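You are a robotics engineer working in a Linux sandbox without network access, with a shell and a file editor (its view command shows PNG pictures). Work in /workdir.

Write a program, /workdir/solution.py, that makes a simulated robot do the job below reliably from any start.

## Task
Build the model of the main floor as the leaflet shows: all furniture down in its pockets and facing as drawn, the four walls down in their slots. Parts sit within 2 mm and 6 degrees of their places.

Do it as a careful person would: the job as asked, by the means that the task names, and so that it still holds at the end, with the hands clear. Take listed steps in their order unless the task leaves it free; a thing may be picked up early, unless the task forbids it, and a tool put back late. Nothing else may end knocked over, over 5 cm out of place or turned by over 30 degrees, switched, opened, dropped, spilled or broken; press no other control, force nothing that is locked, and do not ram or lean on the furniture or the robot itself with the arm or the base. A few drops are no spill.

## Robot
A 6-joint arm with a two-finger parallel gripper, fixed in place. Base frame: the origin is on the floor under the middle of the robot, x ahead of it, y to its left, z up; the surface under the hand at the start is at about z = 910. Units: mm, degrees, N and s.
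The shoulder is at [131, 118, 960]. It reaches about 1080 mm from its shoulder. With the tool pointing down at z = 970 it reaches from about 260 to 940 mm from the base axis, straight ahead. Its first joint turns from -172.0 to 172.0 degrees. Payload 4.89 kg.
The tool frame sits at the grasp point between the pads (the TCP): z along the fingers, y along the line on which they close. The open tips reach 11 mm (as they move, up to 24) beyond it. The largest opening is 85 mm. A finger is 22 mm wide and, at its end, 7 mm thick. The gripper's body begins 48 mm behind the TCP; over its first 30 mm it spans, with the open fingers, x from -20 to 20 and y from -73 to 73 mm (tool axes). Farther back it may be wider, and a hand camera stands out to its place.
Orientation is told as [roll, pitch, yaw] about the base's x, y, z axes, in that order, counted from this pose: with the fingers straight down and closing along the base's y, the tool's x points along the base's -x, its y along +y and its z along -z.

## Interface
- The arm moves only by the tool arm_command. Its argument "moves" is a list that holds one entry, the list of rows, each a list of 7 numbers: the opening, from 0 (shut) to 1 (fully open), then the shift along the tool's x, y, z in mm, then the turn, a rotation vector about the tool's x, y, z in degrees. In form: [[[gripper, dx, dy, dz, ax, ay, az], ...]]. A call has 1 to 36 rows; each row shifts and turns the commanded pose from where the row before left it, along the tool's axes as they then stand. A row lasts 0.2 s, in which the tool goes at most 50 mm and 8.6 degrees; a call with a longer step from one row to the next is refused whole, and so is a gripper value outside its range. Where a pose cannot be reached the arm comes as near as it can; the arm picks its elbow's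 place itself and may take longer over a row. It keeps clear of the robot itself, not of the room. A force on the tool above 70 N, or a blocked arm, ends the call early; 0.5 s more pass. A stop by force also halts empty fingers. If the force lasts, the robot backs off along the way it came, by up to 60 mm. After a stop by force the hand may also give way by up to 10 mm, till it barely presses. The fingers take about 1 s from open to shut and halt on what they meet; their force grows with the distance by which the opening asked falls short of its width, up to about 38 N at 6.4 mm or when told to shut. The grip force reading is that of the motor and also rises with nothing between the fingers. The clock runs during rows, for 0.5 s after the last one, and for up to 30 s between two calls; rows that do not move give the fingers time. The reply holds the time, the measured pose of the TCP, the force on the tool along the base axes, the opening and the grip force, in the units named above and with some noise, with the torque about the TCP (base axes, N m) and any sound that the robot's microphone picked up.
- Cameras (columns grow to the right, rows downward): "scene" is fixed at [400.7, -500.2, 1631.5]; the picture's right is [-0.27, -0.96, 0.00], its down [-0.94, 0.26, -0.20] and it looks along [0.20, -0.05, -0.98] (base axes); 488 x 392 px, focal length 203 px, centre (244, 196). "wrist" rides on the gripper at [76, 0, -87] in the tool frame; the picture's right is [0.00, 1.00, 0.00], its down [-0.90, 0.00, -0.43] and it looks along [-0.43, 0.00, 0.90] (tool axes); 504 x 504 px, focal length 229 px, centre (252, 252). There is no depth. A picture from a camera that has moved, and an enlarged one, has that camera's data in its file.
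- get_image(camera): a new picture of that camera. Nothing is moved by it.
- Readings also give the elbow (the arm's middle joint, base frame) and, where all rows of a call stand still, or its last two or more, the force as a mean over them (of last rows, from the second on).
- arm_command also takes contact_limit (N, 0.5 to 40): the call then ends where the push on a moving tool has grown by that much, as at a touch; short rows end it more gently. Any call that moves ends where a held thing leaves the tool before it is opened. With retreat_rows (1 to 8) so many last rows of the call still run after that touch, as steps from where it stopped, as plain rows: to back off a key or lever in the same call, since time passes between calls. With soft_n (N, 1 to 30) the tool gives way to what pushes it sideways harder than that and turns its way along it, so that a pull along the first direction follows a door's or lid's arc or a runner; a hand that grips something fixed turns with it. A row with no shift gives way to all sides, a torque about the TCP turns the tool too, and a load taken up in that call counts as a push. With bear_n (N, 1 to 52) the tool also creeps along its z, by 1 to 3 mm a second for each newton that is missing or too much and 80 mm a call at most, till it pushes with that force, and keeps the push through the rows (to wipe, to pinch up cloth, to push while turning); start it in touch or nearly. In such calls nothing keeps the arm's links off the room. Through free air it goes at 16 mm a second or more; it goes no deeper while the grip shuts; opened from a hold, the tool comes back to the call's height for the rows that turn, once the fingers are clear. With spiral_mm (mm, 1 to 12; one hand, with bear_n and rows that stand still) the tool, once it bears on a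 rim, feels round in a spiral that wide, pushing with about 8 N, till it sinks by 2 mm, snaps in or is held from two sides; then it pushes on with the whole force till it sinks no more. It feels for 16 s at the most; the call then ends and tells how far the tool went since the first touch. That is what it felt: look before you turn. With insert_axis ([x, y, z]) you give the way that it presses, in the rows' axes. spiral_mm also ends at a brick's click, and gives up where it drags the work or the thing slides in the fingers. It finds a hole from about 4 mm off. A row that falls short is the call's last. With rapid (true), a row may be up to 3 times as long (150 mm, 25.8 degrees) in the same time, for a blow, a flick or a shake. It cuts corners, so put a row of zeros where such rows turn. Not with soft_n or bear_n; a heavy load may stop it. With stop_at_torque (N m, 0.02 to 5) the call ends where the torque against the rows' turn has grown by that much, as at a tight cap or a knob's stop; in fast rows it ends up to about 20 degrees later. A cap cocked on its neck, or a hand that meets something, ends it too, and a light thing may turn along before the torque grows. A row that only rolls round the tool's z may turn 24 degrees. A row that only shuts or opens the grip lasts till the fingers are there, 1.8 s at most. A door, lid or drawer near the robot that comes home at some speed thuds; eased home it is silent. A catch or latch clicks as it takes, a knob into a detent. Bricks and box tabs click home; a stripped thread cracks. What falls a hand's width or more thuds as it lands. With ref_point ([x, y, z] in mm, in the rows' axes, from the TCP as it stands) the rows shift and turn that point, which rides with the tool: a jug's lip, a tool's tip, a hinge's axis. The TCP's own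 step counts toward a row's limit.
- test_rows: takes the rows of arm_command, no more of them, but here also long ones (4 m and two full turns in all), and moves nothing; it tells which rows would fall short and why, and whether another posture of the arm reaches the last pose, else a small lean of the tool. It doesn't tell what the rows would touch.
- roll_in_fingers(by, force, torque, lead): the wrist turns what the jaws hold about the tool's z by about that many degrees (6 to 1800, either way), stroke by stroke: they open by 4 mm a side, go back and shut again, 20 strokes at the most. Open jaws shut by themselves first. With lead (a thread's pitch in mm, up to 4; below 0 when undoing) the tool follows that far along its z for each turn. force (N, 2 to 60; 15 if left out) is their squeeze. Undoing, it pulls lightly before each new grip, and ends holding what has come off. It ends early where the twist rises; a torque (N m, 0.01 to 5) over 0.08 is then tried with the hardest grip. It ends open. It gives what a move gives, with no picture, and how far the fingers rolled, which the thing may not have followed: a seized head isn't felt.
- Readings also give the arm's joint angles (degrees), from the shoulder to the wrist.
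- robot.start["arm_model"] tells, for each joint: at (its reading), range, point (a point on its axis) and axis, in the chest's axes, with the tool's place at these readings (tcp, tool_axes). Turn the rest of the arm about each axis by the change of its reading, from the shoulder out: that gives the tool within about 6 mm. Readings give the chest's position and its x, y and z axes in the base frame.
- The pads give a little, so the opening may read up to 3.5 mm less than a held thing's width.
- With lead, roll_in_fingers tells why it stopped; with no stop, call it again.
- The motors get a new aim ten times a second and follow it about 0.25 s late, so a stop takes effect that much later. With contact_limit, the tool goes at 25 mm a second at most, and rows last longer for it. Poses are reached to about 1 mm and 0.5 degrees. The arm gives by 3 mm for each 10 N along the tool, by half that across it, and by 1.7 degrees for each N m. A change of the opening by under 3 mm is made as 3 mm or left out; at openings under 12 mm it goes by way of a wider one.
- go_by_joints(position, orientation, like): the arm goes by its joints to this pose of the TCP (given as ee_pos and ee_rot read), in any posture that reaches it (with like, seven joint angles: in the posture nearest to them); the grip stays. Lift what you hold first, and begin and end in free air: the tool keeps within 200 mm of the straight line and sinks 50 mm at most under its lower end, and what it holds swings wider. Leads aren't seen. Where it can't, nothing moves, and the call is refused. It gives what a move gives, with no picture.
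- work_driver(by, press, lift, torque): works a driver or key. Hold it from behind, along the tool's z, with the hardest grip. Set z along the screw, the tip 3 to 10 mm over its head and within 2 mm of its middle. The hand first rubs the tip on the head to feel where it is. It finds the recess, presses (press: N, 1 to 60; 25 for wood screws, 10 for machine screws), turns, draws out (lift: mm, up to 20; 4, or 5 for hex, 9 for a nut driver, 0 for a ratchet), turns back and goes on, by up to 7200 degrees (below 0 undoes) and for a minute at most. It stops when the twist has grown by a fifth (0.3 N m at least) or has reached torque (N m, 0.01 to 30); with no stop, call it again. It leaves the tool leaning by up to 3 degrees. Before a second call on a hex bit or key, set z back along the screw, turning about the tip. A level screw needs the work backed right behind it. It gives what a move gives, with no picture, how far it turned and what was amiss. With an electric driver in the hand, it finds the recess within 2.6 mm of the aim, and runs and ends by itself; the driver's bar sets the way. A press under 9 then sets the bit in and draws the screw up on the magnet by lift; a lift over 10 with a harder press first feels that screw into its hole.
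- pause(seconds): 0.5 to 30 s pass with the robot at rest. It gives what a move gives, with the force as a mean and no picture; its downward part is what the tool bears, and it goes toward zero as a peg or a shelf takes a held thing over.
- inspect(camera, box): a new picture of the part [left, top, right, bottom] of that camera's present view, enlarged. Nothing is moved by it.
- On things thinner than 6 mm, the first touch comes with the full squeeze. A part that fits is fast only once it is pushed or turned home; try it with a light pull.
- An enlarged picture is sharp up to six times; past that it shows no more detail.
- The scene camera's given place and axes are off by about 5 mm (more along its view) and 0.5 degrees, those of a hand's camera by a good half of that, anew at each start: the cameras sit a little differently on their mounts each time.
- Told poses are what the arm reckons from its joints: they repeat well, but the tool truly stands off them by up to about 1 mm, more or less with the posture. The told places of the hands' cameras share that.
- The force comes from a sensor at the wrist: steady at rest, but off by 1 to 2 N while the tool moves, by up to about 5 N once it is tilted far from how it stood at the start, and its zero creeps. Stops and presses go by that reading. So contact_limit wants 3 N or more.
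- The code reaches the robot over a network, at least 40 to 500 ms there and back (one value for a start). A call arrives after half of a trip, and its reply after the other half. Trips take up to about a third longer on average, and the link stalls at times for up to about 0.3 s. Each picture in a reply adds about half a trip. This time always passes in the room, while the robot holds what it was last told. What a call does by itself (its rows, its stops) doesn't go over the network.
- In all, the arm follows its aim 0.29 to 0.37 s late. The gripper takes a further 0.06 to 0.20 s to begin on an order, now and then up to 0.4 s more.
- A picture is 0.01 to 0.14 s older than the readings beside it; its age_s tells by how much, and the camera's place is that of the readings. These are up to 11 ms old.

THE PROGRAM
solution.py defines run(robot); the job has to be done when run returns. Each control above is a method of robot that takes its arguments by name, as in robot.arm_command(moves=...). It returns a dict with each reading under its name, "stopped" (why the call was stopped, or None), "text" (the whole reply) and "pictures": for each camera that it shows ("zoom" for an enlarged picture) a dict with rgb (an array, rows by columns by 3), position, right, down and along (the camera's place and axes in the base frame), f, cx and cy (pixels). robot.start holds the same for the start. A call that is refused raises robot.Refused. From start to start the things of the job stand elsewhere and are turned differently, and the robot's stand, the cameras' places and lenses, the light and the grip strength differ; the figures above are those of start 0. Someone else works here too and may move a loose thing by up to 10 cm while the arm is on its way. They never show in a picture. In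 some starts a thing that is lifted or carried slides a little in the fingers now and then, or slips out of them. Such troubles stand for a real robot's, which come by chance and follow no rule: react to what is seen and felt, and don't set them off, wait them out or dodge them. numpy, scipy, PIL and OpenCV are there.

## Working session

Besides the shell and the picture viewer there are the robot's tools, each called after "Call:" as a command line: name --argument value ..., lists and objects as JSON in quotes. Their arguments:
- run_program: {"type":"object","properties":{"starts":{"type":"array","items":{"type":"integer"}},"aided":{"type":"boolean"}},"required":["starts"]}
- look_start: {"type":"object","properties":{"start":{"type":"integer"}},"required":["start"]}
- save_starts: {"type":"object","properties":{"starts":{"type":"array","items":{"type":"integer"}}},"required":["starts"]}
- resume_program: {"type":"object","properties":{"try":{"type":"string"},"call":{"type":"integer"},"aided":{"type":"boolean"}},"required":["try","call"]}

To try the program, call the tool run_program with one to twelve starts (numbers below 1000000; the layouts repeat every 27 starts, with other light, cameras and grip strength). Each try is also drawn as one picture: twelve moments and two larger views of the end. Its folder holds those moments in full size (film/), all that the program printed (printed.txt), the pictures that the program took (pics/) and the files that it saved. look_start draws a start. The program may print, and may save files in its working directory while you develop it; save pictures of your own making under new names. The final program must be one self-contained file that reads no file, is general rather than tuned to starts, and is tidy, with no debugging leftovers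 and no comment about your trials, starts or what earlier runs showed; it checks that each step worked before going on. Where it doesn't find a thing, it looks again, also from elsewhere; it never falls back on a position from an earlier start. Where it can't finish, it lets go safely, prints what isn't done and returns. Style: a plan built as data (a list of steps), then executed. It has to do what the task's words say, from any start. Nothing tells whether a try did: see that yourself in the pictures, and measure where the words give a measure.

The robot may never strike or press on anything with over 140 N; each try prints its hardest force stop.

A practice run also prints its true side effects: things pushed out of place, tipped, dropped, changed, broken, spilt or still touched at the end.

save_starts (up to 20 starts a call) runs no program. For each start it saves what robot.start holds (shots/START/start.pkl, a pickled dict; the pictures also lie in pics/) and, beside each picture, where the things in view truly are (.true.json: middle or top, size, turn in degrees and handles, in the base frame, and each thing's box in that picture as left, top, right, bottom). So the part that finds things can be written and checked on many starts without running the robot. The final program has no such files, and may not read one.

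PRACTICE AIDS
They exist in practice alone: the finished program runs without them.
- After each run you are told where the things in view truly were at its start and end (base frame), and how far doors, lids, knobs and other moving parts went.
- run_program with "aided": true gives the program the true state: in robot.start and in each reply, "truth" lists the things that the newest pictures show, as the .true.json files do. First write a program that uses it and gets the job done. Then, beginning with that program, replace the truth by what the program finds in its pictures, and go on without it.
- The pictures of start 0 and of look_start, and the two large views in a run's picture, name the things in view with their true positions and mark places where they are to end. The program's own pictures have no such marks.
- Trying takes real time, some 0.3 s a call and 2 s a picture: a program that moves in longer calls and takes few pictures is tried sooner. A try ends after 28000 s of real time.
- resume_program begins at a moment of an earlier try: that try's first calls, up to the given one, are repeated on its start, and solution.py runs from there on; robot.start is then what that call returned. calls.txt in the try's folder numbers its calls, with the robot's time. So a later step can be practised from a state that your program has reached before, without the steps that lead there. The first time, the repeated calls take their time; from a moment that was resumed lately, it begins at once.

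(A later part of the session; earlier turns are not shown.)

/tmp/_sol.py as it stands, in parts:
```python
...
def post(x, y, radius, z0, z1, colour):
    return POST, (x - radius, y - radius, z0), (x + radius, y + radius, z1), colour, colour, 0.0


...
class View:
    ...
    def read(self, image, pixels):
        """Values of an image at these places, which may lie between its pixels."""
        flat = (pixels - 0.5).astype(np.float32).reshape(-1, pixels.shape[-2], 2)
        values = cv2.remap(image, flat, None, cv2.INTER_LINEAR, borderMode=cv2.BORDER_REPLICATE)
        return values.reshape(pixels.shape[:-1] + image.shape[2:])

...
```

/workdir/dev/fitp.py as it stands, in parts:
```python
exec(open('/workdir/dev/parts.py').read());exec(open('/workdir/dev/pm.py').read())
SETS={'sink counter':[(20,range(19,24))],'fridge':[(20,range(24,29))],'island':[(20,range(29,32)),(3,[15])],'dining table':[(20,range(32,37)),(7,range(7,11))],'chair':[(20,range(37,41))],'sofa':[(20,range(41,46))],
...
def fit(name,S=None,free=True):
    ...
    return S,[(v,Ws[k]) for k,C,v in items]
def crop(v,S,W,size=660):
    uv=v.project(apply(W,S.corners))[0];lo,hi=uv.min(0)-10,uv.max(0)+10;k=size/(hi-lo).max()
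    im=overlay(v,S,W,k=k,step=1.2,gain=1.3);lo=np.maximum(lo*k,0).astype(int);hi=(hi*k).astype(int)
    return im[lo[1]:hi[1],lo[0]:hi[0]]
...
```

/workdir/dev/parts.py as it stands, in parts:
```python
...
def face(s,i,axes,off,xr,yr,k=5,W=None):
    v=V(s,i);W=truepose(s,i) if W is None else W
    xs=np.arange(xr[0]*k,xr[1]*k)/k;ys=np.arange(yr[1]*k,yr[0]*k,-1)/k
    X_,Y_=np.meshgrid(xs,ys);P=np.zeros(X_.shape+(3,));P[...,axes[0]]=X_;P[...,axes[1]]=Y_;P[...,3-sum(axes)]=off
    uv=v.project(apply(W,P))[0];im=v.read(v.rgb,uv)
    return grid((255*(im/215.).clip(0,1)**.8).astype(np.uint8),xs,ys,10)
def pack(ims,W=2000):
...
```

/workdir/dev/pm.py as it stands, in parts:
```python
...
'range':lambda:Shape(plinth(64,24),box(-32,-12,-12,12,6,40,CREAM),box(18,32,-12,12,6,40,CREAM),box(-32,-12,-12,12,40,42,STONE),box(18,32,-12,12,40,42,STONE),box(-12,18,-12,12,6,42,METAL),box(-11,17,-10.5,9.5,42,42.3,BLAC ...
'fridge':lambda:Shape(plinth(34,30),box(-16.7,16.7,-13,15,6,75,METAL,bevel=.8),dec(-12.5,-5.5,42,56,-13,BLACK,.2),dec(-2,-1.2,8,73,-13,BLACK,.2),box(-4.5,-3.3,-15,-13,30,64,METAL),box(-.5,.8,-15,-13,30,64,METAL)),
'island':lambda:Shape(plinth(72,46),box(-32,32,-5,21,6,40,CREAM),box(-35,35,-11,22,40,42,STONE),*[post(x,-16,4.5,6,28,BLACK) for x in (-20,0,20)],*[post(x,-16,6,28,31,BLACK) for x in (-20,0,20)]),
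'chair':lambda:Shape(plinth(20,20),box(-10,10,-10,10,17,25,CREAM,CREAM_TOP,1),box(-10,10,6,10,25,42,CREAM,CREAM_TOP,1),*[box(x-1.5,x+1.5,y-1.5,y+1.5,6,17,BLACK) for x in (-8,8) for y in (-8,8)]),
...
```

View /workdir/view/m.png

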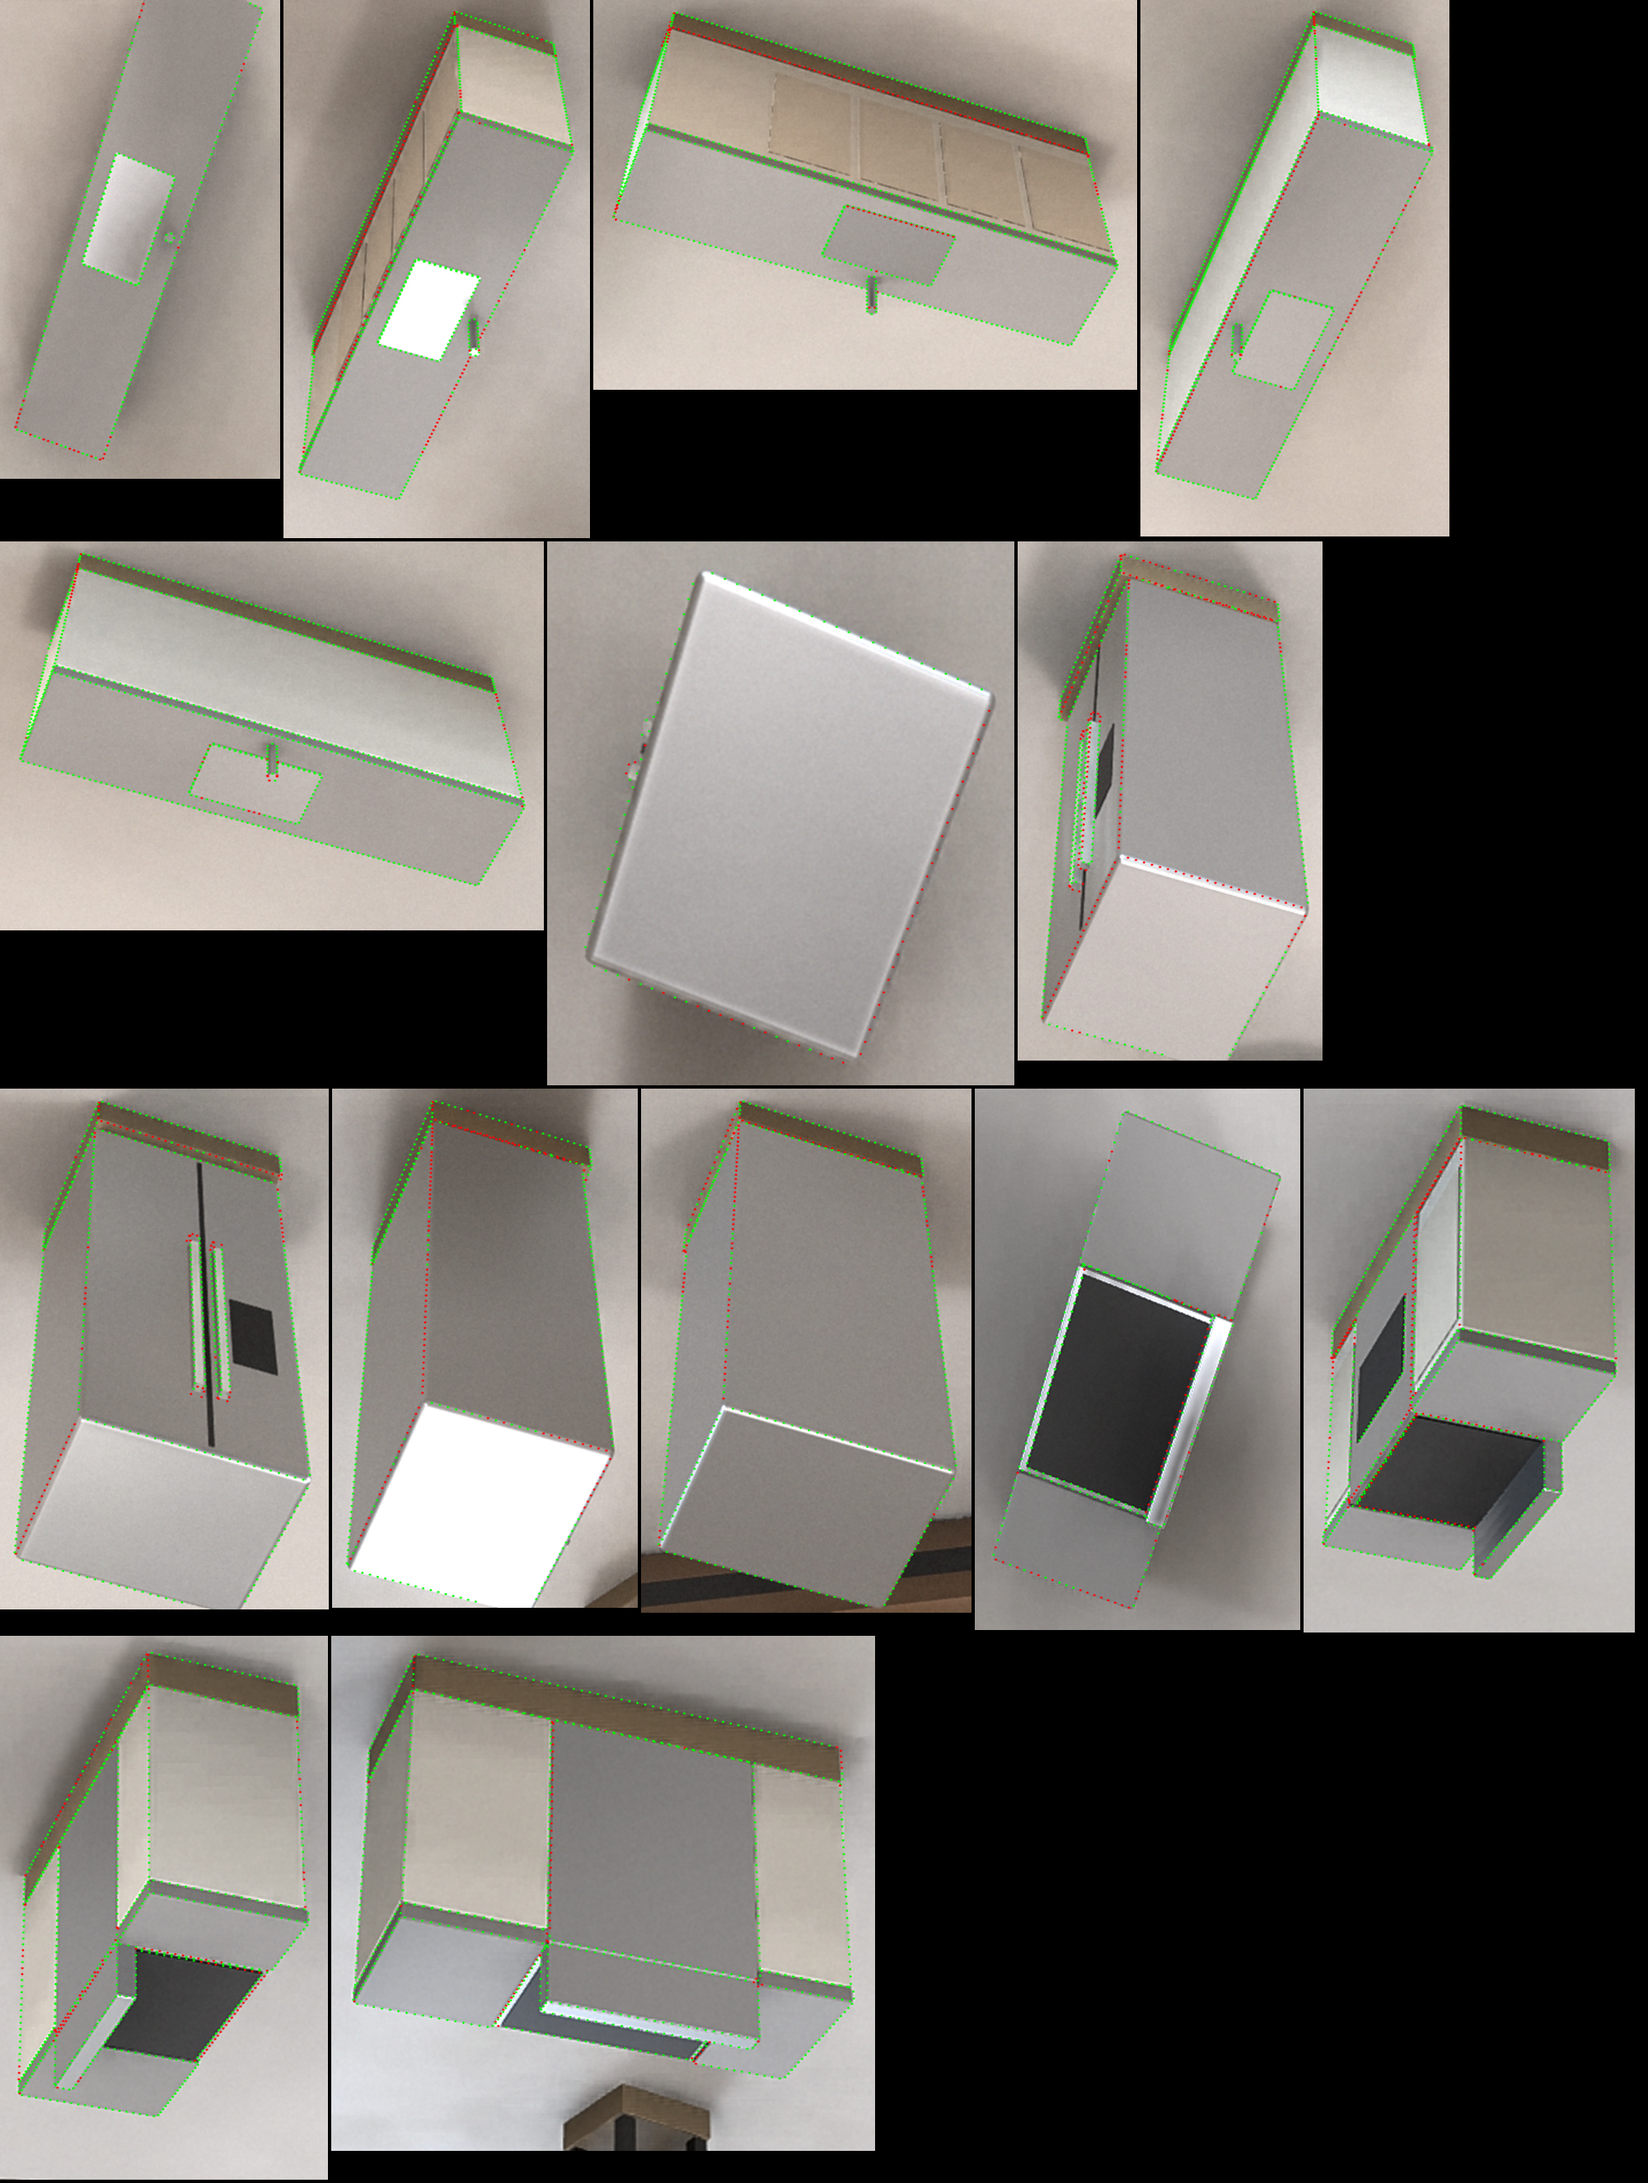

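```bash
cd /workdir; sed -i 's/def crop(v,S,W,size=660)/def crop(v,S,W,size=int(__import__("os").environ.get("SZ",400)))/' dev/fitp.py; sed -i "s/box(-16.7,16.7,-13,15,6,75,METAL,bevel=.8),dec(-12.5,-5.5,42,56,-13,BLACK,.2),dec(-2,-1.2,8,73,-13,BLACK,.2),box(-4.5,-3.3,-15,-13,30,64,METAL),box(-.5,.8,-15,-13,30,64,METAL)/box(-17,17,-13.4,15,6,75,METAL,bevel=1),dec(-12.5,-5.5,42,56,-13.5,BLACK,.2),dec(-2.4,-1.6,8,73,-13.5,BLACK,.2),post(-4,-14.2,.8,30,64,METAL),post(0,-14.2,.8,30,64,METAL)/" dev/pm.py; python3 dev/fitp.py island chair lamp dining coffee; python3 dev/fitp.py fridge | head; python3 dev/fitp.py island chair lamp dining coffee >/dev/null
```

```text
== island [array([ 0.55, -0.37, -0.41, -0.  , -0.01,  0.02]), array([ 0.45, -0.42, -0.34,  0.  ,  0.02, -0.16])]
0   -36.00    36.00   -23.00    23.00     0.01     5.99  | c [-0. -0.] sz [72.   45.99  5.99]
1   -33.03    33.97    -3.94    22.02     6.11    40.00? | c [0.47 9.04] sz [67.   25.95 33.89]
2   -36.05    35.99   -10.70    23.03    39.67    42.26  | c [-0.03  6.17] sz [72.03 33.74  2.59]
3   -24.46?  -15.50?  -20.46?  -11.50?    6.04?   27.97? | c [-19.98 -15.98] sz [ 8.96  8.96 21.93]
4    -4.42?    4.49?  -20.36?  -11.44?    6.09?   28.03? | c [  0.04 -15.9 ] sz [ 8.91  8.91 21.94]
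5    15.56?   25.14?  -20.49?  -10.91?    5.78?   27.96? | c [ 20.35 -15.7 ] sz [ 9.58  9.58 22.18]
6   -25.97?  -14.18?  -21.90?  -10.12?   29.88    31.93  | c [-20.08 -16.01] sz [11.79 11.79  2.06]
7    -5.96?    5.84?  -21.89?  -10.09?   29.80?   31.96  | c [ -0.06 -15.99] sz [11.8  11.8   2.16]
8    14.05?   25.88?  -21.89?  -10.07?   29.95    31.96  | c [ 19.97 -15.98] sz [11.83 11.83  2.01]
== dining table [array([-0.96,  0.19,  0.1 ,  0.  ,  0.03, -0.62]), array([ 0.61, -0.24,  0.17,  0.  ,  0.  , -0.13])]
0   -12.00    12.00   -12.00    12.00     0.00     6.00  | c [-0.  0.] sz [24. 24.  6.]
1   -23.78?   23.97?  -23.93?   23.82?   27.72    36.15  | c [ 0.1  -0.05] sz [47.75 47.75  8.43]
2    -8.81?    8.93?   -8.93?    8.81?    6.18?    6.18  | c [ 0.06 -0.06] sz [17.74 17.74  0.  ]
3    -4.66?    5.32?   -5.12?    4.85?    7.48?   28.00? | c [ 0.33 -0.14] sz [ 9.98  9.98 20.52]
== chair [array([-0.53,  1.  , -0.05, -0.  , -0.  ,  0.44])]
0   -10.00    10.00   -10.00    10.00    -0.00     6.00  | c [-0.  0.] sz [20. 20.  6.]
1    -9.95    10.04   -10.05     9.92    16.88    25.74  | c [ 0.04 -0.06] sz [19.99 19.97  8.87]
2    -9.75    10.03     5.49     9.97    25.00?   41.76  | c [0.14 7.73] sz [19.78  4.48 16.76]
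3    -9.40    -6.69    -9.44    -6.57     5.91    17.00? | c [-8.05 -8.  ] sz [ 2.71  2.88 11.09]
4    -9.43    -6.51     6.70     9.38     5.95    17.00? | c [-7.97  8.04] sz [ 2.92  2.68 11.05]
5     6.52     9.47    -9.43    -6.79?    5.85?   17.00? | c [ 8.   -8.11] sz [ 2.95  2.64 11.15]
6     6.27?    9.75     7.60?    8.55?    6.13?   17.00? | c [8.01 8.07] sz [ 3.47  0.94 10.87]
== lamp table [array([ 0.29,  0.3 , -0.07, -0.01,  0.01,  0.01]), array([ 0.53,  0.53, -0.52,  0.01, -0.01,  0.07])]
0    -9.00     9.00    -9.00     9.00     0.00     6.00  | c [-0. -0.] sz [18. 18.  6.]
1    -8.88     8.72    -9.00     8.85     5.60?   23.64  | c [-0.08 -0.07] sz [17.61 17.85 18.03]
2    -1.41?    1.73?   -1.11?    2.03?   24.00?   37.00? | c [0.16 0.46] sz [ 3.14  3.14 13.  ]
3    -7.02?    6.96?   -7.06?    6.91?   36.88    46.85  | c [-0.03 -0.08] sz [13.97 13.97  9.97]
== coffee table [array([-0.99,  0.05, -0.06, -0.  ,  0.  , -0.34])]
0   -18.00    18.00   -11.00    11.00    -0.00     6.00  | c [-0. -0.] sz [36. 22.  6.]
1   -17.64?   18.33?  -10.87    11.05    19.32?   22.10? | c [0.35 0.09] sz [35.97 21.93  2.78]
2   -18.00?   17.77?  -11.02?   10.80    10.80?   13.10? | c [-0.12 -0.11] sz [35.77 21.81  2.3 ]
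3   -18.00?  -15.50?  -10.90?   -8.50?    6.00?   20.00? | c [-16.75  -9.7 ] sz [ 2.5  2.4 14. ]
4   -16.87?  -16.59?    8.50?   11.24     5.87?   19.95? | c [-16.73   9.87] sz [ 0.28  2.74 14.07]
5    15.36?   18.06?  -10.81?   -7.98?    5.73?   20.00? | c [16.71 -9.39] sz [ 2.7   2.84 14.27]
6    15.45?   18.36?    8.15    10.95     5.86?   19.94? | c [16.9   9.55] sz [ 2.92  2.8  14.08]
== fridge [array([ 0.58,  0.27, -0.08,  0.01, -0.03,  0.19])]
0   -17.00    17.00   -15.00    15.00     0.00     6.00  | c [0. 0.] sz [34. 30.  6.]
1   -17.04    17.01   -13.47    14.93     6.41    74.89  | c [-0.01  0.73] sz [34.05 28.41 68.48]
2   -12.50?   -5.50?  -13.70?  -13.50?   42.00?   56.00? | c [ -9.  -13.6] sz [ 7.   0.2 14. ]
3    -2.40?   -1.60?  -13.70?  -13.50?    8.00?   73.00? | c [ -2.  -13.6] sz [ 0.8  0.2 65. ]
4    -4.80?   -3.60?  -15.29?  -14.09?   29.96?   64.38  | c [ -4.2  -14.69] sz [ 1.2   1.2  34.43]
5    -1.04?    0.40?  -15.36?  -13.92?   29.94?   64.62? | c [ -0.32 -14.64] sz [ 1.44  1.44 34.69]
```

View /workdir/view/m.png

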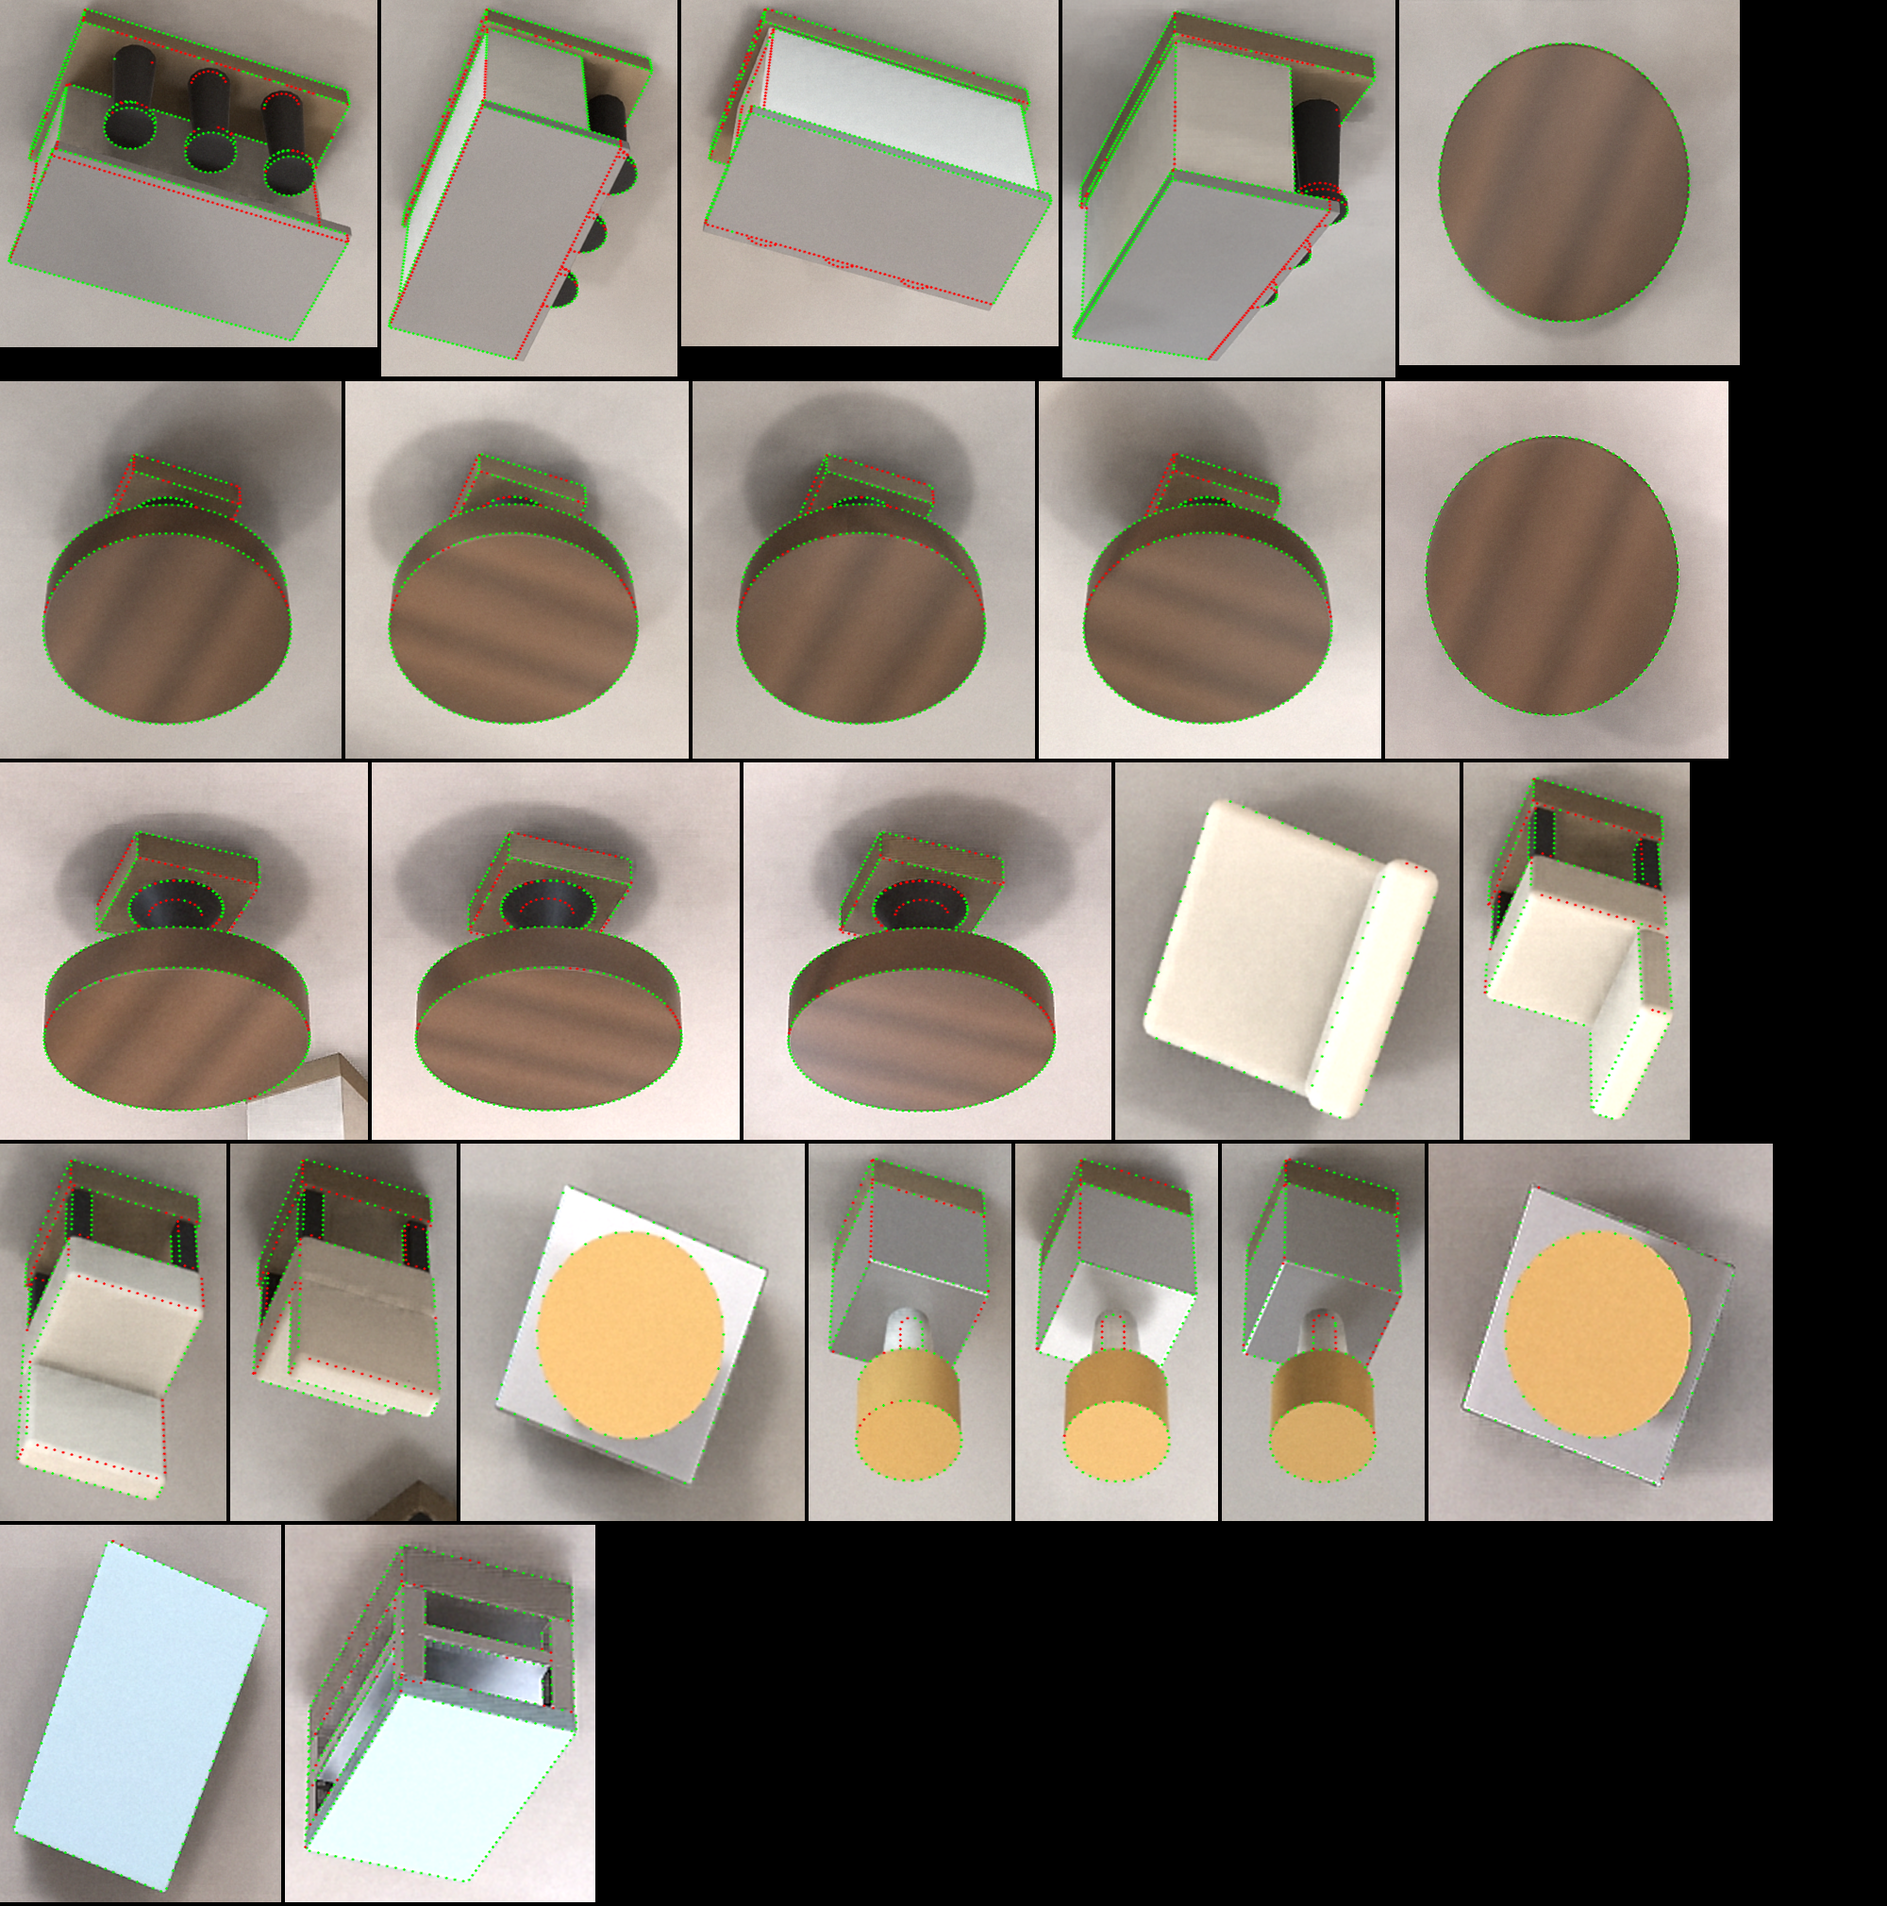

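```bash
cd /workdir; python3 - <<'E'
s=open('/workdir/dev/pm.py').read()
s=s.replace("box(-32,32,-5,21,6,40,CREAM),box(-35,35,-11,22,40,42,STONE),*[post(x,-16,4.5,6,28,BLACK) for x in (-20,0,20)],*[post(x,-16,6,28,31,BLACK)","box(-34,34,-4,22,6,40,CREAM),box(-36,36,-13,23,40,42.2,STONE),*[post(x,-16,5,6,30,BLACK) for x in (-20,0,20)],*[post(x,-16,6,30,32,BLACK)")
open('/workdir/dev/pm.py','w').write(s)
E
python3 dev/fitp.py island | head -5;  cat > dev/f2.py <<'E'
exec(open('/workdir/dev/fitp.py').read().split("if __name__=='__main__':\n    ims")[0])
ims=[]
S,vw=fit('sofa');ims+=[crop(v,S,W,600) for v,W in vw]
S,vw=fit('fridge');ims+=[crop(v,S,W,500) for v,W in vw[2:3]]
for n in ('wide window wall','three window wall','cupboard wall'): S,vw=fit(n);ims+=[crop(v,S,W,330) for v,W in vw[1:2]]
S,vw=fit('mirror wall');ims.append(face(7,15,(0,2),-3,(-135,135),(-10,130),k=4,W=vw[0][1]))
pack(ims)
E
python3 dev/f2.py
```

```text
== island [array([ 0.51, -0.29, -0.45, -0.01, -0.01,  0.02]), array([ 0.31, -0.48, -0.52, -0.  ,  0.  , -0.1 ])]
0   -36.00    36.00   -23.00    23.00     0.01     5.99  | c [0. 0.] sz [72.   46.    5.99]
1   -34.00    33.97    -3.93    21.99     6.10    40.00? | c [-0.02  9.03] sz [67.97 25.92 33.9 ]
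2   -36.03    35.98   -12.95    23.04    39.71    42.35  | c [-0.02  5.05] sz [72.01 35.99  2.64]
3   -25.39?  -14.70?  -21.41?  -10.72?    5.97?   30.00? | c [-20.04 -16.07] sz [10.69 10.69 24.03]
== sofa [array([ 0.53, -0.86,  0.13, -0.01, -0.02, -0.21])]
0   -61.00    61.00    10.00    46.00    -0.00     6.00  | c [-0. 28.] sz [122.  36.   6.]
1    27.02    60.96   -45.78    10.00?   -0.17     6.22? | c [ 43.99 -17.89] sz [33.94 55.78  6.39]
2   -60.84    60.55    10.55    46.05     6.16?   24.13  | c [-0.14 28.3 ] sz [121.39  35.5   17.96]
3    26.96    60.83   -45.52     9.84     6.25    23.30  | c [ 43.9  -17.84] sz [33.87 55.36 17.05]
4   -60.90    60.77    38.30    46.08    24.22?   36.46  | c [-0.06 42.19] sz [121.67   7.78  12.24]
5    53.00    60.84   -45.70    38.19?   24.99    36.59  | c [56.92 -3.76] sz [ 7.83 83.88 11.6 ]
6   -60.97   -55.46    10.36    37.69?   23.99?   33.43  | c [-58.21  24.03] sz [ 5.52 27.33  9.44]
7    27.09    52.20   -45.79   -39.80    25.13?   33.54  | c [ 39.65 -42.79] sz [25.11  5.99  8.41]
8   -52.86   -39.40    33.31    37.99    24.70?   37.48  | c [-46.13  35.65] sz [13.46  4.68 12.78]
9   -36.86   -23.37    33.27    37.65    24.78?   37.42  | c [-30.12  35.46] sz [13.49  4.37 12.64]
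10    36.10    49.71    33.27    37.59    24.85?   37.46  | c [42.9  35.43] sz [13.62  4.32 12.61]
== fridge [array([ 0.58,  0.27, -0.08,  0.01, -0.03,  0.19])]
0   -17.00    17.00   -15.00    15.00     0.00     6.00  | c [0. 0.] sz [34. 30.  6.]
1   -17.04    17.01   -13.47    14.93     6.41    74.89  | c [-0.01  0.73] sz [34.05 28.41 68.48]
2   -12.50?   -5.50?  -13.70?  -13.50?   42.00?   56.00? | c [ -9.  -13.6] sz [ 7.   0.2 14. ]
3    -2.40?   -1.60?  -13.70?  -13.50?    8.00?   73.00? | c [ -2.  -13.6] sz [ 0.8  0.2 65. ]
4    -4.80?   -3.60?  -15.29?  -14.09?   29.96?   64.38  | c [ -4.2  -14.69] sz [ 1.2   1.2  34.43]
5    -1.04?    0.40?  -15.36?  -13.92?   29.94?   64.62? | c [ -0.32 -14.64] sz [ 1.44  1.44 34.69]
== wide window wall [array([-0.26,  0.93, -0.5 ,  0.  ,  0.02, -0.03]), array([ 0.69,  0.64, -0.54, -0.01, -0.06, -0.08])]
0   -66.00    66.00    -3.00     3.00     0.00   122.00  | c [-0. -0.] sz [132.   6. 122.]
1   -32.07    32.07    -3.26     3.45    62.09   102.21  | c [0.   0.09] sz [64.13  6.71 40.13]
== three window wall [array([ 0.25, -0.37, -0.4 , -0.02, -0.04,  0.32])]
0   -66.00    66.00    -3.00     3.00    -0.00   122.00  | c [0. 0.] sz [131.99   6.   122.  ]
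1   -51.38?  -29.17    -3.20?    2.62?   81.50?  101.61? | c [-40.28  -0.29] sz [22.2   5.82 20.11]
2   -11.00?   11.00?   -3.20?    3.20?   81.00?  101.00? | c [0. 0.] sz [22.   6.4 20. ]
3    29.00?   51.00?   -3.20?    3.20?   81.00?  101.00? | c [40.  0.] sz [22.   6.4 20. ]
== cupboard wall [array([-1.24, -0.04,  0.18,  0.01,  0.  ,  0.01])]
0   -68.00    68.00    -3.00     3.00     0.00   122.00  | c [-0.  0.] sz [136.   6. 122.]
1   -67.00?   28.29    -3.20?   -3.00?   68.00?  106.00? | c [-19.35  -3.1 ] sz [95.29  0.2  38.  ]
2   -17.90    12.10    -3.40?   -3.20?   68.00?   84.00? | c [-2.9 -3.3] sz [30.   0.2 16. ]
3    32.28    66.00?   -3.20?   -3.00?   86.00?  110.00? | c [49.14 -3.1 ] sz [33.72  0.2  24.  ]
== mirror wall [array([ 0.27, -0.56, -0.22,  0.01, -0.01,  0.25])]
0  -129.00   129.00    -3.00     3.00     0.00   122.00  | c [ 0. -0.] sz [258.   6. 122.]
```

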